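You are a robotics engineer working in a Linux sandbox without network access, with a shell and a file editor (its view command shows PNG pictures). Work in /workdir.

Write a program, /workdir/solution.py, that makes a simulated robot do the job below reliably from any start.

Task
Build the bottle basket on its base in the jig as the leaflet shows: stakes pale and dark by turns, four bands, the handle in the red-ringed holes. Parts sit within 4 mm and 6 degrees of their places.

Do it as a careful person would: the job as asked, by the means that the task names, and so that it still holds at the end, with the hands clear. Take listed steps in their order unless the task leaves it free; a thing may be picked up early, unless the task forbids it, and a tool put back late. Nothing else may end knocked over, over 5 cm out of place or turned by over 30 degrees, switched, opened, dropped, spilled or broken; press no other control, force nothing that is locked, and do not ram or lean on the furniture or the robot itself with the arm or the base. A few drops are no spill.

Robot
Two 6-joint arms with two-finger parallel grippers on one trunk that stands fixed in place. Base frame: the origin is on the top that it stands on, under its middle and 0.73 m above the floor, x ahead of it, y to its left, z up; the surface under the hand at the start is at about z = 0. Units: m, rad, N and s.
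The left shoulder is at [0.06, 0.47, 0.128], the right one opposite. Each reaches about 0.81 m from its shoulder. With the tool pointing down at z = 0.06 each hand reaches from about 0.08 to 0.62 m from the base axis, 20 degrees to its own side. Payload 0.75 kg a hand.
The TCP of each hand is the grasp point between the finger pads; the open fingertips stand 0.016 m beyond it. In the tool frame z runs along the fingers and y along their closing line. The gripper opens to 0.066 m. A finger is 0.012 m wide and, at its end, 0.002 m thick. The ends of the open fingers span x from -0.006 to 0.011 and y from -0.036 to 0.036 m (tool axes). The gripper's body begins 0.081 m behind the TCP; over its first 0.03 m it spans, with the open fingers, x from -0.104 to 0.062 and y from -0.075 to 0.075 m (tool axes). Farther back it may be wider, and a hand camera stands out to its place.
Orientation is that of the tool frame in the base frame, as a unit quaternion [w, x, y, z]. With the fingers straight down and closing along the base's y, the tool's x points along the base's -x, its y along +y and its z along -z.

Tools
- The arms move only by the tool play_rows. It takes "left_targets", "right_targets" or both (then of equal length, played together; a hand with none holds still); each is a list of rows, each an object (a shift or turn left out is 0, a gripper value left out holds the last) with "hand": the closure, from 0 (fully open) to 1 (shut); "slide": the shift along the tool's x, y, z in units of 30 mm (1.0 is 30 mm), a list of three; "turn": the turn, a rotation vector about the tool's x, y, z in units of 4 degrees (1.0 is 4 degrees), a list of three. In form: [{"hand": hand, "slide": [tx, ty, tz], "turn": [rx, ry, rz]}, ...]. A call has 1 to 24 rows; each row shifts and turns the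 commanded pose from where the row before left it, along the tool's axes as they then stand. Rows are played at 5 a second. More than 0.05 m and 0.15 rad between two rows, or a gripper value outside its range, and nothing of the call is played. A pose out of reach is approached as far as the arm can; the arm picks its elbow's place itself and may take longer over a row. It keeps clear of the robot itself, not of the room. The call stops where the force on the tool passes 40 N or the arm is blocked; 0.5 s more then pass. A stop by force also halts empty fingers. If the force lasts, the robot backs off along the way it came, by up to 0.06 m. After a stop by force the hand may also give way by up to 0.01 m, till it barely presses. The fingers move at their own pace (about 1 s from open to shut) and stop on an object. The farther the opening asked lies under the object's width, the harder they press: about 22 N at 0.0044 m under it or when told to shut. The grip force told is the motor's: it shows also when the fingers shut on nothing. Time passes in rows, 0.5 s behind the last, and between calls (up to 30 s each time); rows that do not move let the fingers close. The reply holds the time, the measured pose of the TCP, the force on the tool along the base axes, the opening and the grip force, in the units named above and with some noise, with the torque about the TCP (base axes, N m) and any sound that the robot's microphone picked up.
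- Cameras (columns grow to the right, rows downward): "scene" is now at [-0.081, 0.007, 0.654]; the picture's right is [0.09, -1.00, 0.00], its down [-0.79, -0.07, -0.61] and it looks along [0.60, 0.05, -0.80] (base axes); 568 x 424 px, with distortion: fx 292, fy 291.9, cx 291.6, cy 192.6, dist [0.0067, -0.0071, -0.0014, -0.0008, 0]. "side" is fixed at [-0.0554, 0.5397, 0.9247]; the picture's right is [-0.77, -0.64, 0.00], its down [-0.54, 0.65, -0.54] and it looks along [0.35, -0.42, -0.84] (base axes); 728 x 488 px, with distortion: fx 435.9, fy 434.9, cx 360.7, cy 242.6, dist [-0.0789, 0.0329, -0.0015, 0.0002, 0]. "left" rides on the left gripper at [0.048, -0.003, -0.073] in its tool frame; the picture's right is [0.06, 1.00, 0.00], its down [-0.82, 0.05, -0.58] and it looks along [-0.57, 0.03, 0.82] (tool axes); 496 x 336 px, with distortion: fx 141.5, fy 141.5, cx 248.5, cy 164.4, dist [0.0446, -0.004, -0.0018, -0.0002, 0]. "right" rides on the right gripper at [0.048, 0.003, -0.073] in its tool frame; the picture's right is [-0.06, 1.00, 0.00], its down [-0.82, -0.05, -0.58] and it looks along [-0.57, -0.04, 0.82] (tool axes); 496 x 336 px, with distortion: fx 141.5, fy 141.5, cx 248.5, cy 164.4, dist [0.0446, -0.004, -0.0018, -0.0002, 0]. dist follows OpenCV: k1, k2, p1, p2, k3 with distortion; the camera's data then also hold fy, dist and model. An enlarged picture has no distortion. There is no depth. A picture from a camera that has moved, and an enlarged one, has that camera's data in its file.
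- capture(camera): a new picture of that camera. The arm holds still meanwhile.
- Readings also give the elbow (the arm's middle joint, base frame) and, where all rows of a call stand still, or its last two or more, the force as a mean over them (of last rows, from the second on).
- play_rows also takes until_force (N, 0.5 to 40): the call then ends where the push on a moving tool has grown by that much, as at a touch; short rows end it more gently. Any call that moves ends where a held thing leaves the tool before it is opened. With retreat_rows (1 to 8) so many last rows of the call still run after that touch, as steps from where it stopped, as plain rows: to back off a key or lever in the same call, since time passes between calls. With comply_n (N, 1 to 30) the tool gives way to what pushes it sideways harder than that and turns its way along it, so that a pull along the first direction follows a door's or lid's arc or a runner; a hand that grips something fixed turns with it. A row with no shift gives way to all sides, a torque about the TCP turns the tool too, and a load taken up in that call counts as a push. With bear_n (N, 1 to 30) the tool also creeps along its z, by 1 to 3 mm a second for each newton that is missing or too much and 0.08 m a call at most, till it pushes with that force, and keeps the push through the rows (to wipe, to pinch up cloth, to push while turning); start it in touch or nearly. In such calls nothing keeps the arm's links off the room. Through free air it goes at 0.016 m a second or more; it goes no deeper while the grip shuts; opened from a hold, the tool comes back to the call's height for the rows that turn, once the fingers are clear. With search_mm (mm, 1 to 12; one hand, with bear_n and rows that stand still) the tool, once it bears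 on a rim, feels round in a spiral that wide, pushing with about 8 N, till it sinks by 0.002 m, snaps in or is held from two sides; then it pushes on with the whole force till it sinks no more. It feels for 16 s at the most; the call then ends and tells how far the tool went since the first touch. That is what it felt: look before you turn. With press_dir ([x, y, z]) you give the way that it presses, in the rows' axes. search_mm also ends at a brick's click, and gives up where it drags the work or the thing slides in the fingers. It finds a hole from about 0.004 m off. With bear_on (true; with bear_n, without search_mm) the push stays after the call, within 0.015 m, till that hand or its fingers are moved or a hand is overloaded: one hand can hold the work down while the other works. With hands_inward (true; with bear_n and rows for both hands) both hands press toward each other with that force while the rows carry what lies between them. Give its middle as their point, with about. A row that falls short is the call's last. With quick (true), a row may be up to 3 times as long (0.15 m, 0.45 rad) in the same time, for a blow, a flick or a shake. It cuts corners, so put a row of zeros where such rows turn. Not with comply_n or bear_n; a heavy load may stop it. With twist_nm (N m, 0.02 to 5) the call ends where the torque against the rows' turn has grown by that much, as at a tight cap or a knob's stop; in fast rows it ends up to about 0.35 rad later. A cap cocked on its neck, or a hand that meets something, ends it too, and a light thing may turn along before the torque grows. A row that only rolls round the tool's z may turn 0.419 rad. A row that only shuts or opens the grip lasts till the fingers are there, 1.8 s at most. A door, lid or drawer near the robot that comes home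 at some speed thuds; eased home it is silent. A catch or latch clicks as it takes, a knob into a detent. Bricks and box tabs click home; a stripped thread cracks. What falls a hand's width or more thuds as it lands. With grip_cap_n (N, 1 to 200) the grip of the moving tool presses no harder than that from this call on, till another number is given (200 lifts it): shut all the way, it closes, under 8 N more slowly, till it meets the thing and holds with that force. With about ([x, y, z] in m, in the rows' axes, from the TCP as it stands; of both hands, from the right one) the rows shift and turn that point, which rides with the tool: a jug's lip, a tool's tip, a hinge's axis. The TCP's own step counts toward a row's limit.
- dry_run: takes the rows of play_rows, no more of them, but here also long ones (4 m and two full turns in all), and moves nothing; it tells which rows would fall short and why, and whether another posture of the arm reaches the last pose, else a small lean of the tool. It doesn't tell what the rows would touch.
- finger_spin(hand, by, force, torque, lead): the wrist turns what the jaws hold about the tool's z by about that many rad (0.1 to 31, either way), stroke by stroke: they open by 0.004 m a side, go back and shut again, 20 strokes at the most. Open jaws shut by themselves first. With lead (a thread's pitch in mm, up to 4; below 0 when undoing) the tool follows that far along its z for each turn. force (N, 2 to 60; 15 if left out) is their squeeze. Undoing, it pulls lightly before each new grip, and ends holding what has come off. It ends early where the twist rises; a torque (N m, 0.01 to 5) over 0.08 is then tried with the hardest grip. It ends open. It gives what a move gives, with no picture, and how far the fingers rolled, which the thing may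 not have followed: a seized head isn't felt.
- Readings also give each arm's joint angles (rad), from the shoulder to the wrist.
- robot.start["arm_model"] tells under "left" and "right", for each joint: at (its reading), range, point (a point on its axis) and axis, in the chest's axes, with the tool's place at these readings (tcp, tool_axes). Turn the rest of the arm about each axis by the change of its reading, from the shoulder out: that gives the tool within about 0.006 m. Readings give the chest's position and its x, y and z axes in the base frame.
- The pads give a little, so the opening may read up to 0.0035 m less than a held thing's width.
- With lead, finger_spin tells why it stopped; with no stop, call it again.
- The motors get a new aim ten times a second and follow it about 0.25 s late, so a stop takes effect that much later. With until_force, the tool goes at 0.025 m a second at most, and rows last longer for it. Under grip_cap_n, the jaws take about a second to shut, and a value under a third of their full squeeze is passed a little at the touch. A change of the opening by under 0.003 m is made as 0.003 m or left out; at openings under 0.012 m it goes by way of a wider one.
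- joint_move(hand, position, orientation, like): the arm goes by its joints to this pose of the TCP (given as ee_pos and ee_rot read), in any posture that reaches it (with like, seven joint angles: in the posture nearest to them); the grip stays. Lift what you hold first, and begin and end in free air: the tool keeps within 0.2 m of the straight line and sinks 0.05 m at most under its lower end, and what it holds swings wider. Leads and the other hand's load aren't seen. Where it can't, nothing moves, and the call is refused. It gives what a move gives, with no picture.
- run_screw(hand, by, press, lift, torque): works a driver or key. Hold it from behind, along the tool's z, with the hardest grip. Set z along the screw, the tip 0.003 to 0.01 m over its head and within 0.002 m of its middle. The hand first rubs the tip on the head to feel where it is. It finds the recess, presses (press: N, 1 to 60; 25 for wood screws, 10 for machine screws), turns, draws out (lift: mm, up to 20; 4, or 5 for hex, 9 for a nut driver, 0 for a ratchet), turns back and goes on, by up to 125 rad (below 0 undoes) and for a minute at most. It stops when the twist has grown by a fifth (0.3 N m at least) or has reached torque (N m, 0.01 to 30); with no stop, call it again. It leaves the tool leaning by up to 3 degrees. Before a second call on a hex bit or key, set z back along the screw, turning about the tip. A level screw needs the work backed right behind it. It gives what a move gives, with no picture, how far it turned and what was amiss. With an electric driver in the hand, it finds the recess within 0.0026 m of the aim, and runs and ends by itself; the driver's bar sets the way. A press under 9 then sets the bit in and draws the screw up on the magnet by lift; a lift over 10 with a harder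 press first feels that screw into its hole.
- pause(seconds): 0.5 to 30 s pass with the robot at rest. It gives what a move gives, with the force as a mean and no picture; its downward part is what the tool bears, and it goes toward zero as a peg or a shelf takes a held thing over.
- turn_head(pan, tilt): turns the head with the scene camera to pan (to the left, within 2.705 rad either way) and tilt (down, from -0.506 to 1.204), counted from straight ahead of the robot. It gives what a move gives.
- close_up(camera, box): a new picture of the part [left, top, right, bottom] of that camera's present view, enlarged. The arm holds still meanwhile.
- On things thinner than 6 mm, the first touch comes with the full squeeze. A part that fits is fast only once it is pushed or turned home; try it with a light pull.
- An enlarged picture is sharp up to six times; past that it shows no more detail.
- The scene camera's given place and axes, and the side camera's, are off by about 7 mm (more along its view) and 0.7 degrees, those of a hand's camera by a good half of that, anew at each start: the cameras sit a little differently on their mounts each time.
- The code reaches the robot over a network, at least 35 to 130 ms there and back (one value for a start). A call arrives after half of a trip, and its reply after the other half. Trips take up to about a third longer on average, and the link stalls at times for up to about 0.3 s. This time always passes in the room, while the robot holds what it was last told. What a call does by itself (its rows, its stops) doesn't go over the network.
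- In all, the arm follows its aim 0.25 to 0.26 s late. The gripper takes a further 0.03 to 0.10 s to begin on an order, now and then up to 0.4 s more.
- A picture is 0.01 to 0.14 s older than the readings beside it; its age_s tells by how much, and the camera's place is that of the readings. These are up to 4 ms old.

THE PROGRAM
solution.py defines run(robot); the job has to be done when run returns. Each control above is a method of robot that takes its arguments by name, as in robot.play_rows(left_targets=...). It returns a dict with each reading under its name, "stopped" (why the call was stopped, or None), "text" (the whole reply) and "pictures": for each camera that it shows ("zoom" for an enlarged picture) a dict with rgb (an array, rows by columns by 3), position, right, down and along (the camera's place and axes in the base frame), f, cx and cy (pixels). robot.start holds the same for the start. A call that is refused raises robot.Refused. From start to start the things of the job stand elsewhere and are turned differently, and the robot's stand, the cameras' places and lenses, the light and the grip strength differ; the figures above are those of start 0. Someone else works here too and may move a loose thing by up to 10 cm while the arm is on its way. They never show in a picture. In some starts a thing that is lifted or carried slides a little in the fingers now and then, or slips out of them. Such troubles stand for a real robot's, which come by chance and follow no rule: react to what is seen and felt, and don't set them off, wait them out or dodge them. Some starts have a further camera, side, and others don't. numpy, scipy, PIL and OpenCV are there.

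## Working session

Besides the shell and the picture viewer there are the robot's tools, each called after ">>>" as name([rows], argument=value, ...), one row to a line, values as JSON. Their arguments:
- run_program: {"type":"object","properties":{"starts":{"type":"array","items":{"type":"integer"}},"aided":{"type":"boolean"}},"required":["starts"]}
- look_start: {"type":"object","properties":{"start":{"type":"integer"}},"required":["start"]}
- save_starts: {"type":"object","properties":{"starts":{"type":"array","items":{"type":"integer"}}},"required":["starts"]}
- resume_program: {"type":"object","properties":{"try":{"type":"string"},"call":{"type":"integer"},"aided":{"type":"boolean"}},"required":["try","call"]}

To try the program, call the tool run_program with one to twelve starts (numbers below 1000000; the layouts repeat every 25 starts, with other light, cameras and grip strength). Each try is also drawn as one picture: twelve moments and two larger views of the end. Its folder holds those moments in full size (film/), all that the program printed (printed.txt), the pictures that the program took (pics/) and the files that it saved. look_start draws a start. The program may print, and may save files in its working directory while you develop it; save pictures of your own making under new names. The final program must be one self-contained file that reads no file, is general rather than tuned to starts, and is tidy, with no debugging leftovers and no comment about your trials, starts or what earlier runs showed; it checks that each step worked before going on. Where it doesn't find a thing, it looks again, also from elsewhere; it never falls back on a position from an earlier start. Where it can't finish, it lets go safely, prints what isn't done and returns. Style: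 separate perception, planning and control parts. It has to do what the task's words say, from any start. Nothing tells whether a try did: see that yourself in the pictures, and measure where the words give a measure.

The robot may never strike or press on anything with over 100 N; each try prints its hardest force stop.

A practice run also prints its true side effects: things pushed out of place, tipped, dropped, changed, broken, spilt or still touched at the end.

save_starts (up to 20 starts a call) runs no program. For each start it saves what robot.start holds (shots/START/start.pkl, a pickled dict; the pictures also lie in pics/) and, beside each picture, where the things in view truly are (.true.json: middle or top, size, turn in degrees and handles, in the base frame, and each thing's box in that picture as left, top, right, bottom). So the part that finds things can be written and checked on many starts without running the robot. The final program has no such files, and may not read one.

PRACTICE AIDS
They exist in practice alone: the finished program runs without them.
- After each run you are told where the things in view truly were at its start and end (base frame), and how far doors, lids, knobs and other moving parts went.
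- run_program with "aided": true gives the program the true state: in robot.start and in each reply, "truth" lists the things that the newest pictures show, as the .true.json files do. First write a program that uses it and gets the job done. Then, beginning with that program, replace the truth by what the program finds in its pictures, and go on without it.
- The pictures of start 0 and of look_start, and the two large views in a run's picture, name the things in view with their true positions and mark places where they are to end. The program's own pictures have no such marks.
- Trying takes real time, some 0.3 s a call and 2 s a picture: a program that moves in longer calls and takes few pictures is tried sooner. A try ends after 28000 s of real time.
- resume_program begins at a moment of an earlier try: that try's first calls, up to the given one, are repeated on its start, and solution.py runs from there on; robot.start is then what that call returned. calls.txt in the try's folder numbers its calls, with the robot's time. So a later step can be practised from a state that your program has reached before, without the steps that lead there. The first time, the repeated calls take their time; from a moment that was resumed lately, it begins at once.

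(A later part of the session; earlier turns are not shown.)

```bash
cd /workdir && cat src/10_geometry.py; cat q63.py; cat d.sh f.sh
```

```text
"""Builds the bottle basket in the leaflet's order: dark stakes, pale stakes, four bands, handle.

The head camera finds the parts. Each arm then learns its own errors by looking at the holes of
the base, and every part is measured in the fingers before it is set down.

Parts of this file: dimensions, geometry, calibration, perception, planning, control, the job.
Poses are 4 x 4 matrices, in metres, in a frame whose z = 0 is the table.
"""
import itertools
from collections import Counter
from contextlib import suppress
from dataclasses import dataclass
from functools import partial
from typing import Callable

import cv2
import numpy as np
from scipy import ndimage
from scipy.optimize import least_squares
from scipy.spatial.transform import Rotation

# ======================================================================================
# Dimensions of the kit
# ======================================================================================

BASE_TOP = 0.026
BASE_RADIUS = 0.070
HOLE_CIRCLE = 0.058
HOLE_RADIUS = 0.0039
HOLE_PLANE = 0.0253             # where a bore begins, under its chamfer
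HOLE_COUNT = 16
HANDLE_HOLES = (0, 8)           # the red-ringed ones
HOLE_FLOOR = 0.010
JIG_RADIUS = 0.125              # to its corners

STAKE_RADIUS = 0.0035           # the handle is made of the same rod
STAKE_LENGTH = 0.126
STAKE_TOP = HOLE_FLOOR + STAKE_LENGTH
STAKE_HOLES = {"dark": (2, 4, 6, 10, 12, 14), "pale": (1, 3, 5, 7, 9, 11, 13, 15)}
TAPER_LENGTH = 0.004
TAPER_WIDTH = 0.0015
RACK_TOP = 0.024
RACK_FLOOR = 0.006
RACK_PITCH = (0.040, 0.034)

BAND_RADIUS = 0.065             # to the middle of the wall
BAND_WALL = 0.003
BAND_OUTSIDE = BAND_RADIUS + BAND_WALL / 2
BAND_HEIGHT = 0.024
BAND_ORDER = ("black", "striped", "striped", "red")

LEG_LENGTH = 0.135              # of the handle, up to its half-round arch
HANDLE_SPAN = 2 * HOLE_CIRCLE
BLOCK_TOP = 0.034

UP = np.array([0.0, 0.0, 1.0])


# ======================================================================================
# Geometry
# ======================================================================================

def unit(v):
    v = np.asarray(v, float)
    return v / np.linalg.norm(v, axis=-1, keepdims=True)


def turn(vector):
    """The rotation matrix of a rotation vector."""
    return cv2.Rodrigues(np.asarray(vector, float).reshape(3, 1))[0]


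def turn_vector(matrix):
    return Rotation.from_matrix(matrix[:3, :3]).as_rotvec()


def pose(position=(0, 0, 0), rotation=None):
    result = np.eye(4)
    result[:3, 3] = position
    if rotation is not None:
        result[:3, :3] = rotation
    return result


def small_pose(six):
    """The pose made of a shift and a rotation vector."""
    return pose(six[:3], turn(six[3:6]))


def inverse(frame):
    return pose(-frame[:3, :3].T @ frame[:3, 3], frame[:3, :3].T)


def apply(frame, points):
    return np.asarray(points, float) @ frame[:3, :3].T + frame[:3, 3]


def shifted(frame, by):
    return pose(frame[:3, 3] + by, frame[:3, :3])


def blend(first, second, share):
    """The pose that lies this share of the way from the first pose to the second."""
    rotation = first[:3, :3] @ turn(share * turn_vector(first[:3, :3].T @ second[:3, :3]))
    return pose(first[:3, 3] + share * (second[:3, 3] - first[:3, 3]), rotation)


def heading(angle):
    """Level unit vectors at these angles from the x axis."""
    angle = np.asarray(angle, float)
    return np.stack([np.cos(angle), np.sin(angle), np.zeros_like(angle)], axis=-1)


def bearing(vector):
    return float(np.arctan2(vector[1], vector[0]))


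def wrapped(angle):
    return (angle + np.pi) % (2 * np.pi) - np.pi


def at_height(points, z):
    points = np.array(points, float)
    points[..., 2] = z
    return points


def level(vector):
    return at_height(vector, 0.0)


def circle(centre, radius, count=24, start=0.0):
    return np.asarray(centre) + radius * heading(start + np.arange(count) * 2 * np.pi / count)


def leaning(azimuth, lean):
    """Tool axes: fingers down, then leant towards the azimuth, with the camera underneath."""
    return turn(azimuth * UP) @ turn([0, -lean, 0]) @ np.diag([-1.0, 1.0, -1.0])


def segment_distance(points, starts, ends):
    """Distances from points (n) to segments (m), as an n x m array."""
    along = np.atleast_2d(ends) - np.atleast_2d(starts)
    offset = np.atleast_2d(points)[:, None] - np.atleast_2d(starts)
    share = np.clip((offset * along).sum(-1) / np.maximum((along * along).sum(-1), 1e-12), 0, 1)
    return np.linalg.norm(offset - share[..., None] * along, axis=-1)


SHARPEST_ZOOM = 6


class View:
    """A picture together with its lens and the pose of its camera."""

    def __init__(self, picture, frame=None):
        self.picture = picture
        self.height, self.width = picture["rgb"].shape[:2]
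        self.focal = np.array([picture["f"], picture.get("fy", picture["f"])], float)
        self.middle = np.array([picture["cx"], picture["cy"]], float)
        self.distortion = np.asarray(picture.get("dist", np.zeros(5)), float)
        axes = np.stack([picture["right"], picture["down"], picture["along"]], axis=1)
        self.given = pose(picture["position"], Rotation.from_matrix(axes).as_matrix())
        self.frame = self.given if frame is None else frame

    def placed(self, frame):
        return View(self.picture, frame)

    @property
    def eye(self):
        return self.frame[:3, 3]

    def project(self, points, frame=None):
        local = apply(inverse(self.frame if frame is None else frame), points)
        flat = local[..., :2] / np.maximum(local[..., 2:], 1e-3)
        if self.distortion.any():
            k1, k2, p1, p2, _ = self.distortion
            x, y = flat[..., 0], flat[..., 1]
            r2 = np.minimum(x * x + y * y, 6.0)
            gain = 1 + k1 * r2 + k2 * r2 * r2
            flat = np.stack([x * gain + 2 * p1 * x * y + p2 * (r2 + 2 * x * x),
                             y * gain + 2 * p2 * x * y + p1 * (r2 + 2 * y * y)], axis=-1)
        return flat * self.focal + self.middle

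    def shows(self, points, margin=1.0):
        pixels = self.project(points)
        limit = np.array([self.width, self.height]) - 1 - margin
        return ((pixels >= margin) & (pixels <= limit)).all(-1)

    def colours(self, points):
        """The colours seen where these points lie (the border's, outside the picture)."""
        pixels = self.project(points).astype(np.float32)
        rows = pixels.reshape(-1, pixels.shape[-2], 2)
        image = self.picture["rgb"].astype(np.float32)
        parts = [cv2.remap(image, rows[i:i + 30000], None, cv2.INTER_LINEAR,
                           borderMode=cv2.BORDER_REPLICATE) for i in range(0, len(rows), 30000)]
        return np.concatenate(parts).reshape(pixels.shape[:-1] + (3,))

    def box_around(self, points, margin):
        """A box inside the picture, of the picture's shape, that holds these points and a margin."""
        size = np.array([self.width, self.height], float)
        pixels = self.project(points)
        rim = self.focal * margin / np.linalg.norm(np.asarray(points) - self.eye, axis=1, keepdims=True)
        low, high = np.clip((pixels - rim).min(0), 0, size), np.clip((pixels + rim).max(0), 0, size)
        span = size * np.clip(((high - low) / size).max(), 1 / SHARPEST_ZOOM, 1.0)
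        corner = np.clip((low + high - span) / 2, 0, size - span)
        return [float(v) for v in (*corner, *(corner + span))]


def level_grid(centre, half_width, step):
    """Points of a level square, indexed by x and then by y."""
    ticks = np.arange(-round(half_width / step), round(half_width / step) + 1) * step
    x, y = np.meshgrid(ticks, ticks, indexing="ij")
    return np.asarray(centre) + np.stack([x, y, np.zeros_like(x)], axis=-1)


class Kinematics:
    """An arm as its motors read it."""

    JOINTS = [0, 1, 3, 4, 5, 6]     # the third of the seven listed joints does not move

    def __init__(self, model, chest):
        self.rest = np.array(model["at"])[self.JOINTS]
        self.limits = np.array(model["range"])[self.JOINTS]
        self.points = apply(chest, np.array(model["point"])[self.JOINTS])
        self.axes = unit(np.array(model["axis"])[self.JOINTS]) @ chest[:3, :3].T
        tool_axes = Rotation.from_matrix(np.array(model["tool_axes"]).T).as_matrix()
        self.tool = chest @ pose(model["tcp"], tool_axes)
        self.shoulder = self.points[1]

    def links(self, joints):
        """The motion of each link away from the rest posture."""
        motion, motions = np.eye(4), []
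        for point, axis, angle in zip(self.points, self.axes, joints - self.rest):
            rotation = turn(axis * angle)
            motion = motion @ pose(point - rotation @ point, rotation)
            motions.append(motion)
        return np.array(motions)

    def forward(self, joints):
        return self.links(joints)[-1] @ self.tool

    def skeleton(self, joints):
        """Points on the six joint axes, those axes, and the tool pose."""
        links = self.links(joints)
        points = np.einsum("nij,nj->ni", links[:, :3, :3], self.points) + links[:, :3, 3]
        return points, np.einsum("nij,nj->ni", links[:, :3, :3], self.axes), links[-1] @ self.tool

    def jacobian(self, joints, point=None):
        points, axes, tool = self.skeleton(joints)
        point = tool[:3, 3] if point is None else point
        return np.vstack([np.cross(axes, point - points).T, axes.T]), tool

    def solve(self, target, seed):
        """Joint angles near the seed that reach the target, or None."""
        joints = np.array(seed, float)
        for _ in range(40):
            jacobian, tool = self.jacobian(joints)
            error = np.r_[target[:3, 3] - tool[:3, 3], turn_vector(target[:3, :3] @ tool[:3, :3].T)]
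            if np.abs(error).max() < 1e-6:
                return joints
            step = np.linalg.solve(jacobian.T @ jacobian + 1e-6 * np.eye(6), jacobian.T @ error)
            joints += step * min(1.0, 0.4 / np.abs(step).max())
        return None
import pickle,glob,sys,numpy as np
np.set_printoptions(precision=1,suppress=True,linewidth=170)
allv=[]
for d in sorted(sum((glob.glob('runs/%s_*'%p) for p in sys.argv[1:]),[])):
    start,log=pickle.load(open(d+'/rec.pkl','rb'))
    T=[(i,r['truth']) for i,(n,a,r) in enumerate(log) if sum('stake' in t['name'] for t in r.get('truth',[]))>=13]
    first=np.array([t['centre'] for t in start['truth'] if 'dark' in t['name']]).mean(0) if 'truth' in start else None
    c=np.array([0.355,0.06])+0.05*np.round((first[:2]-(0.065,-0.185)-(0.355,0.06))/0.05)
    def offs(tr):
        o={}
        for t in tr:
            if 'stake' in t['name'] and abs(t['centre'][2]-0.073)<0.002:
                p=np.array(t['centre'][:2])-c; k=int(round((np.arctan2(p[1],p[0])-np.pi/2)/(np.pi/8)))%16; a=np.pi/2+k*np.pi/8
                e=np.array([np.cos(a),np.sin(a)]); v=p-0.058*e
                o[k]=(1e3*v@e,1e3*(v[1]*e[0]-v[0]*e[1]),t['tilt'])
        return o
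    o=offs(T[-1][1]); allv+=list(o.values())
    bad=[k for k,v in o.items() if np.hypot(*v[:2])>3.4]
    print(d[5:],len(o),'lean:',sum(np.hypot(*v[:2])>1.5 for v in o.values()),' '.join('%d:(%.1f %.1f |%.1f| t%.0f)'%(k,*o[k][:2],np.hypot(*o[k][:2]),o[k][2]) for k in bad))
    for k in bad:
        h=[(i,np.round(offs(tr)[k][:2],1).tolist()) for i,tr in T if k in offs(tr)]; h=[x for j,x in enumerate(h) if j==0 or np.abs(np.subtract(x[1],h[j-1][1])).max()>0.9]
        print('     ',k,h)
pickle.dump(allv,open('/tmp/allv.pkl','wb'))
import cv2
im=np.full((600,600,3),255,np.uint8); cv2.circle(im,(300,300),240,(0,0,255),1); cv2.circle(im,(300,300),180,(200,200,200),1)
for r,t,_ in allv: cv2.circle(im,(int(300+60*r+np.random.randn()*3),int(300-60*t+np.random.randn()*3)),2,(0,0,0),-1)
cv2.imwrite('v/a.png',im)
# sh d.sh [run call]
cat src/[1-6]*.py dev_rec.py > solution.py
if [ -n "$1" ]; then echo "RESUME = ('$1', $2)" >> solution.py; else echo "RESUME = None" >> solution.py; fi
python3 -m pyflakes solution.py 2>/dev/null | head; python3 -c "import ast;ast.parse(open('solution.py').read())"
# builds the tidy program
cat src/[1-6]*.py | grep -v '# dev$' > solution.py
python3 lint.py; wc -l solution.py
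```

```bash
cd /workdir && cat src/50_control.py
```

```text
# ======================================================================================
# Control
# ======================================================================================

class Trouble(Exception):
    """A step of the job could not be done."""


class Link:
    """The robot and its newest readings."""

    def __init__(self, robot):
        self.robot = robot
        self.readings = robot.start

    def call(self, tool, **arguments):
        try:
            reply = getattr(self.robot, tool)(**arguments)
        except self.robot.Refused as refusal:
            raise Trouble(f"{tool} was refused ({refusal})") from refusal
        if "left_ee_pos" in reply:
            self.readings = reply
        return reply

    def capture(self, camera):
        return View(self.call("capture", camera=camera)["pictures"][camera])

    def close_up(self, camera, box):
        return View(self.call("close_up", camera=camera, box=box)["pictures"]["zoom"])


@dataclass
class Load:
    """A part in the fingers."""
    name: str
    outline: np.ndarray         # points of it, in its own frame
    width: float                # where it is pinched
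    origin: np.ndarray          # its frame where it was taken
    depth: float = 0.0          # how deep it stood in a holder there
    returned: Callable = None   # notes that it is back there
    held: np.ndarray = None     # its frame in the tool frame


class Arm:
    """Moves one arm to true poses, making up for its joints' friction and sag."""

    LAG = np.array([0.002, 0.009, 0.005, 0.002, 0.002, 0.005])      # behind the aim, after a move
    LEARNING = np.array([0.7, 0.5, 0.5, 0.25, 0.3, 0.25])           # share of an error that is made up for
    SWING = 0.0007              # outward, of a load on its way down, as the wrist moves ahead of the elbow

    def __init__(self, link, side):
        self.link, self.side = link, side
        start = link.readings
        chest = pose(start["chest position"], np.array(start["chest axes"]).T)
        self.kinematics = Kinematics(start["arm_model"][side], chest)
        self.lens = View(start["pictures"][side])
        self.model = ArmModel(self.kinematics, inverse(self.read_pose()) @ self.lens.given)
        self.reach = Reach(self.model)
        self.joints = self.read_joints()
        self.aim = self.joints.copy()
        self.sag = np.array([0.0, 0.004, 0.0, 0.0, 0.003, 0.0])
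        self.trend = np.zeros(6)
        self.sightings = 0                      # how many holes its model has learnt from
        self.load = None

    def reading(self, name):
        return self.link.readings[f"{self.side}_{name}"]

    def read_pose(self):
        w, x, y, z = self.reading("ee_rot")
        return pose(self.reading("ee_pos"), Rotation.from_quat([x, y, z, w]).as_matrix())

    def read_joints(self):
        """The joint readings, sharpened by the finer reading of the tool's position."""
        joints = np.array(self.reading("joint angles"))[Kinematics.JOINTS]
        jacobian, tool = self.kinematics.jacobian(joints)
        read = self.read_pose()
        error = np.r_[read[:3, 3] - tool[:3, 3], turn_vector(read[:3, :3] @ tool[:3, :3].T)]
        weight = np.r_[[7.0] * 3, [0.7] * 3]
        rows = weight[:, None] * jacobian
        return joints + np.linalg.solve(rows.T @ rows + np.eye(6), rows.T @ (weight * error))

    @property
    def pose(self):
        return self.model.tool(self.joints)

    @property
    def opening(self):
        return self.reading("opening")

    @property
    def shape(self):
        """Points of the gripper and its load, in the tool frame."""
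        hand = gripper_surface(self.opening)
        return hand if self.load is None else np.vstack([hand, apply(self.load.held, self.load.outline)])

    @property
    def carried(self):
        """The frame of its load."""
        return self.pose @ self.load.held

    def placing(self, frame):
        """The tool pose that has the load at this frame."""
        return frame @ inverse(self.load.held)

    def play(self, aims):
        """Plays rows through these joint aims. Returns why the robot stopped, if it did."""
        frames = [self.kinematics.forward(aim) for aim in [self.aim, *aims]]
        rows = []
        for before, after in zip(frames, frames[1:]):
            step = inverse(before) @ after
            pieces = int(max(np.linalg.norm(step[:3, 3]) / 0.048, np.linalg.norm(turn_vector(step)) / 0.145)) + 1
            for piece in range(pieces):
                step = inverse(blend(before, after, piece / pieces)) @ blend(before, after, (piece + 1) / pieces)
                rows.append({"slide": (step[:3, 3] / 0.03).tolist(),
                             "turn": (np.degrees(turn_vector(step)) / 4).tolist()})
        for first in range(0, len(rows), 24):
            reply = self.link.call("play_rows", **{f"{self.side}_targets": rows[first:first + 24]})
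            self.joints = self.read_joints()
            if reply["stopped"]:
                note("STOPPED", ncall(), reply["stopped"])  # dev
                self.aim = self.joints.copy()
                self.check_load()
                return reply["stopped"]
            if "out of reach" in reply["text"]:
                self.aim_here()
                return "out of reach"
        self.aim = np.array(aims[-1])
        self.check_load()
        return None

    def aim_here(self):
        """Sets the commanded pose to the present one."""
        self.aim = self.joints.copy()
        self.link.call("joint_move", hand=self.side, position=self.reading("ee_pos"),
                       orientation=self.reading("ee_rot"), like=self.reading("joint angles"))
        self.joints = self.read_joints()

    def drive(self, postures, learning=0.25):
        """Goes through these postures in free air and learns from where the joints come to rest."""
        aims, before = [], self.joints
        for posture in postures:
            self.trend = np.clip(self.trend + (posture - before) / (0.7 * self.LAG + 0.002), -1, 1)
            aims.append(posture - self.sag + self.trend * self.LAG)
            before = posture
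        stopped = self.play(aims)
        if stopped:
            raise Trouble(f"the {self.side} arm was stopped: {stopped}")
        self.sag = np.clip(self.sag + learning * (self.joints - postures[-1]), -0.03, 0.03)

    def travel(self, target, pillars):
        """Goes to a pose by a route that keeps the hand and its load clear of the pillars."""
        goal = None if target is None else self.reach.posture(target)
        if goal is None:
            raise Trouble(f"a place is beyond the {self.side} arm's reach")
        route = self.reach.route(self.joints, goal, self.shape, pillars)
        if route is None:
            raise Trouble(f"the {self.side} arm's way is blocked")
        self.drive(route)

    def rise(self, by, step=0.02):
        """Goes up as straight as the arm's reach allows."""
        if self.reach.reaches(self.pose, (by,)):
            self.move(shifted(self.pose, by * UP), step)
        else:
            self.drive(self.reach.between(self.joints, self.reach.raised(self.joints, by), step))

    def move(self, target, step=0.02):
        """Goes to a pose in a straight line."""
        if target is None:
            raise Trouble(f"a place is beyond the {self.side} arm's reach")
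        self.drive(self.line_to(target, step))

    def line_to(self, target, step):
        start, postures = self.pose, [self.joints]
        change = inverse(start) @ target
        count = int(max(np.linalg.norm(change[:3, 3]), np.linalg.norm(turn_vector(change)) / 4) / step) + 1
        for k in range(count):
            postures.append(self.model.joints_for(blend(start, target, (k + 1) / count), postures[-1]))
            if postures[-1] is None:
                raise Trouble(f"a way leaves the {self.side} arm's reach")
        return postures[1:]

    def descend(self, target, heights, free=True):
        """Steps down to these heights over a pose. On such stairs the joints slide evenly.

        Where something may be in the way, the errors are not made up for, so that the push stays light.
        """
        for height in heights:
            self.drive(self.line_to(shifted(target, height * UP), 0.003), self.LEARNING if free else 0.0)

    def line_up(self, target, points, tolerance, tries=10):
        """Comes down to a pose, again and again till these points of the tool are over their places."""
        for attempt in range(tries):
            self.move(shifted(target, 0.016 * UP))
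            self.descend(target, (0.012, 0.008, 0.004, 0.0))
            aside = level(apply(self.pose, points) - apply(target, points))
            if np.linalg.norm(aside, axis=-1).max() < tolerance * (1 + attempt / tries):
                return

    def pass_edge(self, target, points, tolerance=0.001):
        """Takes points of the load down past an edge, with which they are level at the target pose.

        Tells whether the hand could go on.
        """
        outward = heading(self.reach.facing(target[:3, 3]))
        aim = shifted(target, -self.SWING * outward)
        self.line_up(shifted(aim, 0.005 * UP), points, tolerance)
        note("lu", ncall(), mm(((apply(self.pose, points) - apply(target, points)) @ self.carried[:3, :3])), end=" ")  # dev
        for height, least in ((-0.0045, -0.0035), (-0.009, 0.002), (-0.013, 0.004)):
            self.descend(aim, (height,), free=False)
            note(mm(((apply(self.pose, points) - apply(target, points)) @ self.carried[:3, :3])), end=" ")  # dev
            reached = apply(self.pose, points) - apply(target, points)
            depth = (-reached @ UP - 2 * np.maximum(reached @ outward, 0)).min()    # a blocked hand veers outward
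            if not least < depth < 0.006:
                break
        return depth > 0.004

    def feel_down(self):
        """Lowers the hand till it meets something."""
        rows = [{"slide": (self.read_pose()[:3, :3].T @ -UP / 3).tolist()}] * 24
        self.link.call("play_rows", until_force=8, **{f"{self.side}_targets": rows})
        self.joints = self.read_joints()
        self.aim_here()

    def grip(self, opening):
        self.load = None
        rows = [{"hand": float(np.clip(1 - opening / FULL_OPENING, 0, 1))}]
        self.link.call("play_rows", **{f"{self.side}_targets": rows})
        self.joints = self.read_joints()

    def holds(self, width):
        """Whether the shut fingers stand as they do on a thing this thick. Their pads give a little."""
        return max(width - 0.0028, 0.0007) < self.opening < width + 0.0025

    def pinch(self, load, hold):
        """Comes down on a part and grips it. If it is not felt, opens and goes up again."""
        tool, opening = load.origin @ hold, self.opening
        self.move(shifted(tool, 0.03 * UP))
        self.descend(tool, (0.022, 0.015, 0.009, 0.004, 0.0))
        self.grip(0.0)
        note("op", self.opening * 1e3, end=" ")  # dev
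        if not self.holds(load.width):
            self.grip(opening)
            self.rise(0.036)
            return False
        self.load, load.held = load, inverse(self.pose) @ load.origin
        load.held[1, 3] -= apply(load.held, hold[:3, 3])[1]         # the fingers centre it
        return True

    def recentre(self, pinched):
        """Learns where the middle of the fingers' gap is from this point of the measured load."""
        aside = 0.5 * apply(self.load.held, pinched) * (0, 1, 0)
        self.model.middle += aside
        self.load.held = pose(-aside) @ self.load.held

    def check_load(self):
        if self.load is not None and not self.holds(self.load.width):
            name, self.load = self.load.name, None
            raise Trouble(f"the {name} has slipped from the fingers")

    def look(self, points, margin=0.0):
        """An enlarged picture of these points from the hand's camera, once the arm has settled."""
        self.link.call("pause", seconds=0.5)
        self.joints = self.read_joints()
        frame = self.pose @ self.model.seat()
        return self.link.close_up(self.side, self.lens.placed(frame).box_around(points, margin)).placed(frame)


class Head:
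    """The head camera, with the correction of its mounting error."""

    def __init__(self, link):
        self.link = link
        self.correction = np.eye(4)
        self.lens = View(link.readings["pictures"]["scene"])
        self.target = None

    def corrected(self, view):
        return view.placed(view.given @ self.correction)

    def survey(self):
        self.lens = self.link.capture("scene")
        return self.corrected(self.lens)

    def look(self, points, margin=0.0):
        return self.corrected(self.link.close_up("scene", self.corrected(self.lens).box_around(points, margin)))

    def face(self, point):
        if np.array_equal(point, self.target):
            return
        ahead = point - self.lens.eye
        tilt = np.arctan2(-ahead[2], np.linalg.norm(ahead[:2]))
        self.link.call("turn_head", pan=bearing(ahead), tilt=float(np.clip(tilt, 0.0, 1.2)))
        self.target = point
        self.survey()
```

```bash
cd /workdir && cat src/40_planning.py
```

```text
# ======================================================================================
# Planning
# ======================================================================================

FINGER_END = 0.016              # beyond the TCP
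FULL_OPENING = 0.066
WRIST_REACH = 0.598             # from the shoulder
ELBOW_RADIUS = 0.063
POST_FRONT = 0.03               # of the head's post: an arm can cross over only ahead of it


def box_surface(low, high, spacing):
    ticks = [np.linspace(a, b, int(np.ceil((b - a) / spacing)) + 1) for a, b in zip(low, high)]
    points = np.stack(np.meshgrid(*ticks, indexing="ij"), axis=-1).reshape(-1, 3)
    return points[(np.isclose(points, low) | np.isclose(points, high)).any(1)]


def finger_surface():
    """Points on the finger that lies towards +y, with the gripper shut."""
    rings = []
    for back in np.arange(0, 0.081, 0.004):
        half_width = 0.007 + 0.32 * min(back, 0.07)
        z = FINGER_END - back
        rings.append(box_surface((-half_width, 0.04 * back, z),
                                 (half_width, min(0.002 + 0.38 * back, 0.023), z + 1e-4), 0.005)[::2])
    return np.vstack(rings)


FINGER = finger_surface()
GRIPPER_BODY = np.vstack([
    box_surface((-0.036, -0.078, -0.112), (0.032, 0.078, -0.072), 0.01),        # rail
    box_surface((-0.036, -0.032, -0.210), (0.032, 0.032, -0.112), 0.012),       # motor
    box_surface((0.020, -0.011, -0.092), (0.064, 0.011, -0.070), 0.008),        # camera
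    box_surface((-0.125, -0.030, -0.150), (-0.036, 0.030, -0.095), 0.015)])     # bracket


def gripper_surface(opening):
    finger = FINGER + (0, opening / 2, 0)
    return np.vstack([finger, finger * (1, -1, 1), GRIPPER_BODY])


def pillar(centre, radius, top):
    """An obstacle: an upright cylinder that stands on the table."""
    return (centre[0], centre[1], radius, top)


def clearance(points, pillars):
    """The least gap between points and pillars."""
    pillars = np.reshape(pillars, (-1, 4))
    aside = np.linalg.norm(points[:, None, :2] - pillars[:, :2], axis=-1) - pillars[:, 2]
    return float(np.maximum(aside, points[:, 2:] - pillars[:, 3]).min(initial=1.0))


def sight_gap(eye, target, pillars):
    """How far beside an upright target the other rods appear, at the target's distance."""
    pillars = np.reshape(pillars, (-1, 4))
    ahead = level(target - eye)
    others = level(pillars[pillars[:, 2] <= STAKE_RADIUS, :3] - eye)
    depth = others @ unit(ahead) / np.linalg.norm(ahead)
    beside = np.abs(others @ np.cross(UP, unit(ahead)))
    gaps = (beside - STAKE_RADIUS) / np.maximum(depth, 1e-3) - STAKE_RADIUS
    return float(gaps[(depth > 0.15) & (depth < 1.7)].min(initial=1.0))


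class Scene:
    """What is known of the things on the table."""

    def __init__(self, shoulders):
        self.shoulders = shoulders
        self.table = None           # its least and greatest coordinates
        self.base = None
        self.racks = {}             # by shade: the places of the holes
        self.racked = {}            # by shade: which of them still hold a stake
        self.block = None           # the places of the handle's feet in its block
        self.handle = None          # its frame, unless a hand holds it
        self.stakes = set()         # the holes of the base that are filled
        self.loose_bands = []       # colour and middle of each band on the table
        self.layers = 0             # how many bands are on the basket

    def stake_pillars(self):
        return [pillar(self.base.holes[index], STAKE_RADIUS, STAKE_TOP) for index in self.stakes]

    def pillars(self):
        found = [pillar((0, 0), 0.052, 0.07), pillar((-0.01, 0), 0.04, 1.0)]        # the head's post
        for shoulder in self.shoulders:
            found += [pillar(shoulder, 0.118, 0.03), pillar(shoulder, 0.075, 0.2)]
        if self.base is None:
            return found
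        found += [pillar(self.base.centre, JIG_RADIUS, BASE_TOP), *self.stake_pillars(),
                  pillar(self.base.centre, BAND_OUTSIDE, BASE_TOP + self.layers * BAND_HEIGHT)]
        for shade, places in self.racks.items():
            found += [pillar(place, 0.022, RACK_TOP) for place in places]
            found += [pillar(places[k], STAKE_RADIUS, RACK_FLOOR + STAKE_LENGTH) for k in self.racked[shade]]
        if self.block is not None:
            found += [pillar(place, 0.024, BLOCK_TOP) for place in np.linspace(*self.block, 5)]
        if self.handle is not None:
            found += [pillar(p, 0.006, p[2] + 0.008) for p in apply(self.handle, arch(0, 180, 15))]
        return found + [pillar(middle, BAND_OUTSIDE, BAND_HEIGHT) for _, middle in self.loose_bands]


class Reach:
    """The postures that an arm may use."""

    def __init__(self, model):
        self.model = model
        self.kinematics = model.kinematics
        self.shoulder = model.kinematics.shoulder
        self.elbow_room = 0.035     # how far the elbow may stand out sideways beyond the shoulder

    def keep_within(self, table):
        """Lets the elbow use the room up to the table's side, where a wall may stand."""
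        side = max(corner[1] * np.sign(self.shoulder[1]) for corner in table)
        self.elbow_room = max(self.elbow_room, side - abs(self.shoulder[1]) - ELBOW_RADIUS)

    def facing(self, point):
        return bearing(point - self.shoulder)

    def allows(self, joints, spare=False):
        """Whether a posture may be used. One that is only planned so far must have room to spare."""
        points, _, _ = self.kinematics.skeleton(joints)
        low, high = self.kinematics.limits.T
        elbow, wrist = (points[[2, 4], 1] - self.shoulder[1]) * np.sign(self.shoulder[1])
        angles = np.r_[joints - low, high - joints, joints[4] - 0.15, 1.6 - abs(joints[3])]
        lengths = (max(self.elbow_room, wrist) - elbow, WRIST_REACH - np.linalg.norm(points[4] - self.shoulder))
        return bool(angles.min() > (0.1 if spare else 0.02) and min(lengths) > (0.012 if spare else 0.0))

    def posture(self, target, spare=False):
        """The joint angles, with the elbow up and the wrist bent down, for a tool pose, or None."""
        wrist = apply(target, (0, 0, -0.2))
        if np.linalg.norm(wrist - self.shoulder) > WRIST_REACH + 0.01:
            return None
        seed = np.array([0.0, 0.1, 1.4, 0.0, 1.2, 0.0])
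        tool = self.kinematics.forward(seed)
        seed[0] = wrapped(self.facing(wrist) - self.facing(tool[:3, 3])) * self.kinematics.axes[0, 2]
        tool = self.kinematics.forward(seed)
        across = tool[:3, :3].T @ target[:3, 1]
        seed[5] = np.arctan2(-across[0], across[1])
        joints = self.model.joints_for(target, seed)
        return joints if joints is not None and self.allows(joints, spare) else None

    def reaches(self, target, lifts=(0.0,), spare=True):
        return all(self.posture(shifted(target, lift * UP), spare) is not None for lift in lifts)

    def raised(self, joints, rise):
        """A posture with the tool higher: straight up if that is possible, else by the shoulder."""
        straight = self.model.joints_for(shifted(self.model.tool(joints), rise * UP), joints)
        if straight is not None and self.allows(straight):
            return straight
        swung = joints + np.eye(6)[1] * rise / self.kinematics.jacobian(joints)[0][2, 1]
        return swung if self.allows(swung) else joints

    def between(self, start, goal, step=0.035):
        """Postures on the joints' shortest way, with the tool about a step apart."""
        change = inverse(self.model.tool(start)) @ self.model.tool(goal)
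        count = int(max(np.linalg.norm(change[:3, 3]), np.linalg.norm(turn_vector(change)) / 4) / step) + 1
        return list(np.linspace(start, goal, count + 1)[1:])

    def route(self, start, goal, shape, pillars):
        """Postures to the goal, high enough that points of the tool keep clear of the pillars."""
        def gap(postures):
            return min(clearance(apply(self.model.tool(joints), shape), pillars) for joints in postures)

        needed = min(0.02, gap([start, goal]) - 0.002)
        routes = [self.between(start, goal)]
        for rise in (0.03, 0.06, 0.1, 0.15):
            if gap(routes[-1]) >= needed:
                return routes[-1]
            corners = [start, self.raised(start, rise), self.raised(goal, rise), goal]
            routes.append([joints for leg in zip(corners, corners[1:]) for joints in self.between(*leg)])
        best = max(routes, key=gap)
        return best if gap(best) > min(needed, 0.004) else None


SWIVELS = np.radians([0, 8, -8, 16, -16, 24, -24, 32, -32, 40, -40])
SURVEY_VIEWS = [                # swivel, lean, aim ahead (degrees), aim aside, height of the camera
    (0, 35, 5, 0.0, 0.31), (30, 30, 5, 0.3, 0.29), (-30, 30, 5, -0.3, 0.29),
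    (0, 15, 15, 0.0, 0.27), (45, 20, 10, -0.3, 0.25), (-45, 20, 10, 0.3, 0.25),
    (0, 45, -2, 0.0, 0.24), (20, 40, 0, -0.4, 0.24), (-20, 40, 0, 0.4, 0.24),
    (-55, 12, 20, 0.4, 0.27), (55, 12, 20, -0.4, 0.27)]


def parking_pose(reach):
    azimuth = -0.17 * np.sign(reach.shoulder[1])
    return pose(at_height(reach.shoulder + 0.35 * heading(azimuth), 0.31), leaning(azimuth, 0.4))


def viewing_pose(reach, point, view, pillars):
    """A free tool pose from which the hand's camera sees a point much as described, or None."""
    swivel, lean, ahead, aside, height = view
    for more in range(0, 25, 5):
        axes = leaning(reach.facing(point) + np.radians(swivel), np.radians(lean + more))
        ray = axes @ (-np.tan(np.radians(ahead - more / 2)), aside, 1.0)
        eye = point + ray * (height - point[2]) / ray[2]
        target = pose(eye - axes @ reach.model.camera_seat[:3, 3], axes)
        if clearance(apply(target, gripper_surface(FULL_OPENING)), pillars) > 0.03 and reach.reaches(target):
            return target
    return None


def rod_hold(lean, height, azimuth=0.0):
    """The tool's pose, in a part's frame, when it pinches the part's upright rod at a height."""
    axes = leaning(azimuth, lean)
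    return pose(height * UP - 0.006 * axes[:, 2], axes)


def stake_stance(reach, top, hold, opening, pillars, lift, sighted=False, spare=True):
    """The best way to turn the frame of a stake with its top here, and a score; or None."""
    best = None
    for swivel in SWIVELS:
        frame = pose(top, turn((reach.facing(top) + swivel) * UP))
        tool = frame @ hold
        gap = clearance(apply(tool, gripper_surface(opening)), pillars)
        sight = sight_gap(apply(tool, reach.model.seat()[:3, 3]), top, pillars) if sighted else 0.0
        score = 2 * min(gap, 0.006) + 0.5 * min(sight, 0.008) - 0.003 * abs(swivel)
        if (best is None or score > best[0]) and reach.reaches(tool, (0, lift), spare):
            best = (score, frame)
    return best


def stance_at_hole(reach, hole, hold, pillars, spare=True):
    return stake_stance(reach, at_height(hole, STAKE_TOP + 0.005), hold, 0.014, pillars, 0.025, spare=spare)


def plan_stake(reach, top, hole, pillars):
    """A hold that suits both the rack and the hole, and the stake's frame at the rack; or None.

    The less the hand leans, the better its camera sees the stake's tip.
    """
    others, plans = [p for p in pillars if p != pillar(top, STAKE_RADIUS, top[2])], []
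    for lean in np.radians([25, 28, 31, 34, 37, 40]):
        hold = rod_hold(lean, -0.010)
        pick = stake_stance(reach, top, hold, 0.020, others, 0.04, sighted=True)
        place = pick and stance_at_hole(reach, hole, hold, others)
        if place:
            plans.append((pick[0] + place[0] - 0.008 * lean, hold, pick[1]))
    return max(plans, key=lambda plan: plan[0])[1:] if plans else None


def carrying_pose(reach, frame, held, height):
    """The tool pose that has a stake's tip at a height, leant if it must be; or None."""
    tip = pose(at_height(apply(frame, TIP), height), frame[:3, :3])
    for lean in np.radians([*range(0, 41, 5), -5, -10, -15]):
        tool = tip @ pose(rotation=turn([0, -lean, 0])) @ pose(-TIP) @ inverse(held)
        if reach.reaches(tool):
            return tool
    return None


@dataclass
class BandPlan:
    hold: np.ndarray            # the tool's pose in the band's frame
    pinch: np.ndarray           # the pinched point of the wall
    pick: np.ndarray            # the band's frame where it is taken
    place: np.ndarray           # and where it is let go


def band_holds(reach):
    """The tool's poses in a band's frame, each with the pinched point, the handiest first."""
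    inward = -np.sign(reach.shoulder[1])
    for side, lean in itertools.product((inward, -inward), np.radians([6, 12, 18, 24, 30, 36])):
        pinch, axes = np.array([0, -side * BAND_RADIUS, 0.019]), leaning(0, lean)
        yield pose(pinch - (FINGER_END - 0.006) * axes[:, 2], axes), pinch


def band_round_stakes(reach, scene, hold):
    """A band's frame as low round the stakes as the fingers can go at a red hole, or None."""
    fingers, stakes = apply(hold, gripper_surface(0.009)), scene.stake_pillars()
    heights = np.arange(BASE_TOP + scene.layers * BAND_HEIGHT + 0.002, STAKE_TOP - 0.015, 0.002)
    for z, hole, shift in itertools.product(heights, HANDLE_HOLES, (0.0, 0.04, 0.08, 0.12)):
        yaw = bearing(scene.base.holes[hole] - scene.base.centre) - np.sign(hold[1, 3]) * (np.pi / 2 + shift)
        frame = pose(at_height(scene.base.centre, z), turn(yaw * UP))
        if np.cos(yaw - reach.facing(scene.base.centre)) > 0 and clearance(apply(frame, fingers), stakes) > 0.001 \
                and reach.reaches(frame @ hold, (STAKE_TOP + 0.03 - z, 0)):
            return frame
    return None


def band_on_table(reach, middle, hold, pillars):
    """The best way to turn the frame of a band that lies here, for the hand to get at it; or None."""
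    stances = []
    for swivel in np.radians(np.arange(-110, 111, 10)):
        frame = pose(middle, turn((reach.facing(middle) + swivel) * UP))
        tool = frame @ hold
        gap = clearance(apply(tool, gripper_surface(0.03)), pillars)
        room = np.linalg.norm(level(tool[:3, 3] - reach.shoulder))
        stances.append((3 * min(gap, 0.025) + min(room, 0.3) - 0.02 * abs(swivel), gap, frame))
    for _, gap, frame in sorted(stances, key=lambda stance: -stance[0]):
        if gap > 0.001 and reach.reaches(frame @ hold, (0, 0.06, STAKE_TOP + 0.025)):
            return frame
    return None


def plan_band(reach, scene, middle, spot=None):
    """How this arm can take the band that lies here round the stakes, or to a spot on the table; or None."""
    pillars = scene.pillars()
    for hold, pinch in band_holds(reach):
        pick = band_on_table(reach, middle, hold, pillars)
        if pick is not None:
            place = band_round_stakes(reach, scene, hold) if spot is None else band_on_table(reach, spot, hold, pillars)
            if place is not None:
                return BandPlan(hold, pinch, pick, place)
    return None


def plan_relay(first, second, scene, middle):
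    """Plans for one arm to take a band to a free spot, and for the other to go on from there; or None."""
    pillars, (low, high) = scene.pillars(), scene.table
    low = np.maximum(low, (POST_FRONT, -np.inf, 0.0))
    spots = [spot for spot in level_grid(level(scene.base.centre), 0.3, 0.02).reshape(-1, 3)
             if min(clearance(spot[None], pillars), *(spot - low)[:2], *(high - spot)[:2]) > BAND_OUTSIDE + 0.012]
    spots.sort(key=lambda spot: max(np.linalg.norm(spot - reach.shoulder) for reach in (first, second)))
    for spot in spots[:12]:
        there = plan_band(first, scene, middle, spot)
        onward = there and plan_band(second, scene, spot)
        if onward:
            return there, onward
    return None


def plan_nudge(reach, point, direction, pillars):
    """A pose of the open hand from which one closing finger sweeps up to a point; or None."""
    for lean, sign in itertools.product(np.radians([0, 8, 16, 24, 32]), (1, -1)):
        azimuth = bearing(direction) + sign * np.pi / 2
        axes = leaning(azimuth, lean)
        tool = pose(point + 0.021 * direction - (FINGER_END - 0.003) * axes[:, 2], axes)
        if np.cos(azimuth - reach.facing(point)) > -0.2 \
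                and clearance(apply(tool, gripper_surface(FULL_OPENING)), pillars) > 0.004 \
                and reach.reaches(tool, (0, STAKE_TOP + 0.025 - point[2])):
            return tool
    return None


def plan_handle(reach, scene, standing):
    """A hold on the standing handle's first leg, and the handle's frame in the basket; or None."""
    plans = []
    for hole, lean, azimuth in itertools.product(HANDLE_HOLES, (28, 33, 38, 43), (-45, -35, -25, 25, 35, 45)):
        foot = scene.base.holes[hole]
        seat = pose(at_height(foot, HOLE_FLOOR + LEG_LENGTH), turn(bearing(scene.base.centre - foot) * UP))
        hold = rod_hold(np.radians(lean), 0.002, np.radians(azimuth))
        swivels = [wrapped(bearing(frame[:3, 0]) + np.radians(azimuth) - reach.facing(frame[:3, 3]))
                   for frame in (seat, standing)]
        cost = abs(np.degrees(swivels[0])) + 0.3 * abs(np.degrees(swivels[1])) + 2 * lean + abs(abs(azimuth) - 35)
        plans.append((cost, hold, seat))
    for _, hold, seat in sorted(plans, key=lambda plan: plan[0]):
        if reach.reaches(seat @ hold, (STAKE_LENGTH + 0.012, 0)) and reach.reaches(standing @ hold, (0, 0.14)):
            return hold, seat
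    return None


def plan_crown_hold(reach, seat):
    """A pose in which the fingers close across the top of the seated handle, or None."""
    for lean, half_turn in itertools.product(np.radians([0, 10, 20, 30, 40]), (0, np.pi)):
        axes = leaning(bearing(seat[:3, 0]) + half_turn, lean)
        tool = pose(apply(seat, CROWN) - 0.008 * axes[:, 2], axes)
        if np.cos(bearing(-axes[:, 0]) - reach.facing(tool[:3, 3])) > -0.2 and reach.reaches(tool, (0, 0.04)):
            return tool
    return None
```

```bash
cd /workdir && sed -n 300,326p src/60_job.py; python3 q63.py 040 041 042 043; ls runs | tail -30; cat dev_rec.py
```

```text
    def insert(self, arm, hole):
        """Carries a stake into the ring, measures it there, and lets it down into its hole."""
        scene, load, gripped = self.scene, arm.load, arm.load.held
        stance = stance_at_hole(arm.reach, hole, inverse(load.held), scene.pillars()) \
            or stance_at_hole(arm.reach, hole, inverse(load.held), scene.pillars(), spare=False)
        if stance is None:
            raise Trouble("a hole is out of reach")
        axes = stance[1][:3, :3]
        middle = pose(scene.base.centre, axes)
        self.shop.travel(arm, carrying_pose(arm.reach, middle, load.held, STAKE_TOP + 0.019))
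        for offset in search_offsets(0.0009):
            spots = (carrying_pose(arm.reach, middle, load.held, z) for z in (0.05, 0.075, 0.045, 0.062, 0.055))
            self.shop.measure_load(arm, self.measure_held, spots, [TOP, TIP])
            arm.recentre(-0.010 * UP)
            target = arm.placing(pose(at_height(hole + offset @ axes.T, BASE_TOP) - TIP, axes))
            if arm.pass_edge(target, apply(load.held, TIP)) and self.has_entered(arm):
                arm.grip(0.014)
                arm.move(shifted(arm.pose, 0.03 * UP), 0.01)
                return
            if apply(inverse(gripped) @ load.held, TIP)[0] < -0.002:        # a push from within turns it back
                arm.descend(shifted(target, -0.007 * axes[:, 0]), (-0.0045,), free=False)
            note("back", mm((apply(arm.carried, TIP) - at_height(hole, BASE_TOP)) @ axes), "MISS\n    ", end="")  # dev
            arm.move(shifted(arm.pose, 0.025 * UP), 0.01)
        raise Trouble("a stake does not go into its hole")

    def find_tops(self, view):
041_start22 13 lean: 2 
041_start47 14 lean: 4 
041_start72 13 lean: 2 
041_start97 14 lean: 4 
042_start22 14 lean: 6 
042_start47 14 lean: 6 11:(-3.1 3.3 |4.5| t4)
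      11 [(430, [-2.7, 2.3]), (598, [-4.0, 2.9])]
042_start72 14 lean: 5 
042_start97 14 lean: 5 11:(-3.1 3.3 |4.5| t4)
      11 [(388, [-2.7, 2.3]), (453, [-3.1, 3.3])]
043_start22 14 lean: 4 
043_start26 14 lean: 11 12:(-1.0 4.0 |4.1| t4)
      12 [(145, [-0.0, 0.0]), (335, [3.0, 4.0]), (618, [-1.0, 4.0])]
043_start41 14 lean: 2 
043_start47 14 lean: 3 
038_start64
038_start65
038_start66
038_start67
038_start68
038_start69
039_start20
039_start21
039_start22
039_start23
039_start24
039_start75
039_start77
039_start78
039_start80
039_start82
039_start83
039_start85
041_start22
041_start47
041_start72
041_start97
042_start22
042_start47
042_start72
042_start97
043_start22
043_start26
043_start41
043_start47


# ---- development only ----
import pickle as _pickle, traceback as _tb, copy as _copy
np.set_printoptions(precision=4, suppress=True, linewidth=160)
class _Recorder:
    def __init__(s, robot):
        s._r = robot; s.start = robot.start; s.Refused = robot.Refused; s.log = []
    def __getattr__(s, name):
        def call(**k):
            try: r = getattr(s._r, name)(**k)
            except s.Refused as e:
                s.log.append((name, k, {'refused': str(e)})); raise
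            c = dict(r); c['pictures'] = {n: {a: b for a, b in p.items() if a != 'rgb'} for n, p in r.get('pictures', {}).items()}
            s.log.append((name, k, c)); return r
        return call
_run = run
_REC = [None]; _JOB = [None]; _STATES = {}; _BASE = [0]
def _load():
    st = _pickle.load(open('/workdir/runs/%s/states.pkl' % RESUME[0], 'rb')); return st['start'], st['states'][RESUME[1]]
def run(robot):
    replaying = getattr(robot, 'replaying', 0) is True
    rec = _REC[0] = robot if replaying else _Recorder(robot)
    real = rec.start
    if RESUME: rec.start = _load()[0]; _BASE[0] = RESUME[1]
    try: _run(rec)
    finally:
        if not replaying:
            _pickle.dump((real, rec.log), open('rec.pkl', 'wb')); _pickle.dump(dict(start=rec.start, states=_STATES), open('states.pkl', 'wb'))
            print('\n' + ' '.join('%s=%d' % kv for kv in _COUNT.items()), 'calls', ncall())
def checkpoint():
    job = _JOB[0]; shop = job.shop; sc = dict(vars(shop.scene)); sc['base'] = (sc['base'].centre, sc['base'].angle)
    _STATES[ncall()] = _copy.deepcopy(dict(scene=sc, corr=shop.head.correction, lens=dict(shop.head.lens.picture, rgb=np.zeros((shop.head.lens.height, shop.head.lens.width, 0))), left=len(job.steps), middle=shop.middle, target=shop.head.target,
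        arms=[(a.model.values, a.model.weight, a.aim, a.sag, a.sightings, a.model.middle) for a in shop.arms]))
def restore(job):
    _JOB[0] = job
    if not RESUME: return
    st = _load()[1]; shop = job.shop; shop.link.call('pause', seconds=0.5)
    vars(shop.scene).update(st['scene']); shop.scene.base = Base(*st['scene']['base']); shop.head.correction = st['corr']; shop.head.lens = View(st['lens']); del job.steps[:len(job.steps) - st['left']]
    shop.middle = st.get('middle', shop.middle); shop.head.target = st.get('target', shop.middle)
    for a in shop.arms: a.reach.keep_within(shop.scene.table)
    for a, v in zip(shop.arms, st['arms']): a.model.values, a.model.weight, a.aim, a.sag, a.sightings, a.model.middle = (*v, np.zeros(3))[:6]; a.joints = a.read_joints()
def mm(v): return '[' + ' '.join('%.1f' % (a * 1e3) for a in np.ravel(v)) + ']'
def ncall(): return _BASE[0] + len(_REC[0].log)
_COUNT = {}; _NOTES = []
def note(*a, end='\n'):
    def f(x):
        if isinstance(x, (float, np.floating)): return '%.2f' % x
        if isinstance(x, np.ndarray): return '[' + ' '.join('%.2f' % v for v in x.ravel()) + ']'
        return str(x)
    t = ' '.join(map(f, a)); _NOTES.append(t + end)
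    for w in ('MISS', 'TROUBLE', 'CAUGHT', 'nudge', 'UNSEEN', 'crown', 'STOPPED', 'AGAIN'):
        if w in t: _COUNT[w] = _COUNT.get(w, 0) + 1
    if getattr(_REC[0], 'replaying', 0) is True: print(t, end=end)
    else: open('notes.txt', 'a').write(t + end)
def truth_near(link, name, near):
    t = [t for t in link.readings.get('truth', []) if name in t['name']]
    if not t: return None
    t = min(t, key=lambda t: np.linalg.norm(np.array(t['centre']) - near)); return t['centre'], t['tilt']
FORCE_RELAY = False
```

```bash
cd /workdir && for d in runs/043_* runs/042_start47; do echo == $d; grep -E "^tops|nudge" $d/notes.txt | cut -c1-260; done
```

```text
== runs/043_start22
tops
tops 12[3.0 3.0] 7[-2.4 4.5]
tops 12[2.7 3.0] 7[-2.4 4.5]
nudge right [-0.0 -0.2 2.4] 
tops 7[-2.4 4.5]
tops 7[-2.4 4.5]
tops 7[-2.4 4.5]
    seated [2.2 0.5 0.0] 0.57 ([0.356, -0.091, 0.038], 0) nudge right [1.0 -1.0 1.9] 
    seated [-3.3 -0.8 0.0] 0.59 ([0.352, -0.091, 0.062], 0) nudge right [0.4 1.0 -0.7] 
tops 4[3.6 -0.6] 6[2.1 2.1] 12[-4.8 0.0] 14[-3.9 -3.0] 5[3.0 0.3] 7[-2.7 4.5] 13[-3.3 -2.7]
tops 4[3.6 -0.6] 6[2.4 2.4] 12[-4.2 -0.3] 14[-3.9 -3.0] 5[2.7 0.3] 7[-2.7 4.5] 13[-3.3 -2.7]
== runs/043_start26
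tops
tops 12[5.4 6.9] 9[2.1 0.6] 13[-3.9 0.9]
tops 12[5.4 6.9] 9[2.1 0.6] 13[-3.9 0.9]
nudge right [1.3 -1.6 -1.7] 
tops 12[-3.9 6.6] 9[2.1 0.6] 13[-3.9 0.9]
tops 12[-3.9 6.6] 9[2.1 0.6] 13[-3.6 0.9] 15[-0.3 -5.4]
tops 12[-3.6 6.6] 9[2.1 0.6] 13[-3.6 1.2] 15[-0.3 -5.4]
tops 4[-3.3 -1.2] 12[-3.9 6.6] 5[1.5 -1.5] 7[3.9 -1.2] 9[2.1 0.6] 13[-3.9 1.2] 15[-0.3 -5.4]
nudge right [0.4 -1.0 1.0] 
tops 12[-3.6 6.6] 9[2.1 0.6] 13[-3.3 1.2] 15[-0.3 -5.4]
== runs/043_start41
tops 6[1.8 3.0]
tops 2[-3.9 -0.3] 6[0.6 3.9] 1[3.0 2.4] 7[-1.5 4.2]
tops 6[0.9 3.9] 1[3.0 2.4] 7[-1.5 4.2]
tops 2[-3.9 -0.3] 6[1.2 3.9] 7[-1.5 4.2]
nudge right [-1.0 -0.3 0.1] 
tops 2[-3.6 -0.3] 6[0.6 3.9] 7[-1.5 4.2]
nudge right [-0.3 -0.2 3.0] 
tops 2[-3.6 0.0] 6[1.2 3.6] 7[-1.5 4.2]
nudge right [1.3 -0.2 1.4] [('red', '[122.3 121.7]'), ('striped', '[231.1 -366.9]'), ('striped', '[249.1 352.4]')] RELAY [112.0 -84.0] left lying [-0.6 -0.8 1.9] 0.63 op 0.00 TROUBLE 692 the striped band was not gripped
tops 2[3.3 -3.0] 6[0.6 3.9] 7[-1.5 4.2]
tops 2[3.6 -3.0] 6[1.2 3.0] 7[-1.5 4.2]
tops 2[3.3 -3.0] 6[-2.7 3.9] 7[-1.5 4.2]
== runs/043_start47
tops 4[0.3 -2.1] 12[-0.3 -3.0]
tops 4[0.3 -2.1] 5[1.2 -2.1] 7[3.9 2.4] 15[0.0 4.8]
tops 4[0.6 -2.1] 5[1.2 -2.1] 7[3.9 2.4] 15[0.3 4.8]
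nudge right [-0.8 -1.2 -1.2] 
tops 4[0.6 -2.1] 5[1.2 -2.1] 7[4.2 2.1]
tops 4[0.0 -2.1] 5[1.2 -2.1] 7[1.5 -1.8]
tops 4[0.6 -2.1] 5[1.2 -2.1] 7[1.5 -1.8]
    seated [0.6 -2.1 0.0] 0.57 ([0.354, -0.091, 0.062], 0) nudge right [0.1 0.1 1.0] 
tops 4[0.6 -2.1] 6[1.8 -1.8] 5[1.2 -2.1] 7[1.5 -1.8]
== runs/042_start47
tops
tops 6[-3.0 3.6] 12[2.4 4.2] 1[6.9 1.2] 3[-2.1 3.3] 11[-3.3 7.2]
tops 6[-2.7 3.3] 12[2.4 4.2] 1[-0.3 4.2] 3[-2.4 3.3] 11[-3.3 7.2]
nudge right [-0.7 -0.3 0.2] nudge right [-0.9 -0.2 2.4] nudge right [-0.8 0.1 1.2] 
tops 6[-2.4 3.3] 12[-2.1 4.2] 11[-3.3 7.2]
tops 6[-2.4 3.0] 12[-1.8 3.9] 11[-3.3 7.2]
    seated [0.3 2.2 0.0] 0.59 ([0.355, -0.089, 0.038], 0) nudge right [-0.9 -1.1 -1.8] 
tops 6[-2.1 3.6] 12[-2.4 4.2] 5[3.9 1.5] 7[0.6 5.4] 11[-3.3 7.5]
tops 6[-2.4 3.6] 12[-2.4 3.6] 5[3.9 1.5] 7[0.9 5.1] 11[-3.3 7.2]
    seated [0.5 2.2 0.0] 0.66 ([0.356, -0.089, 0.062], 0) nudge right [1.0 -0.7 2.4] 
    seated [-0.8 -2.0 0.0] 0.62 ([0.356, -0.089, 0.062], 0) nudge right [-0.2 0.9 0.4] 
```

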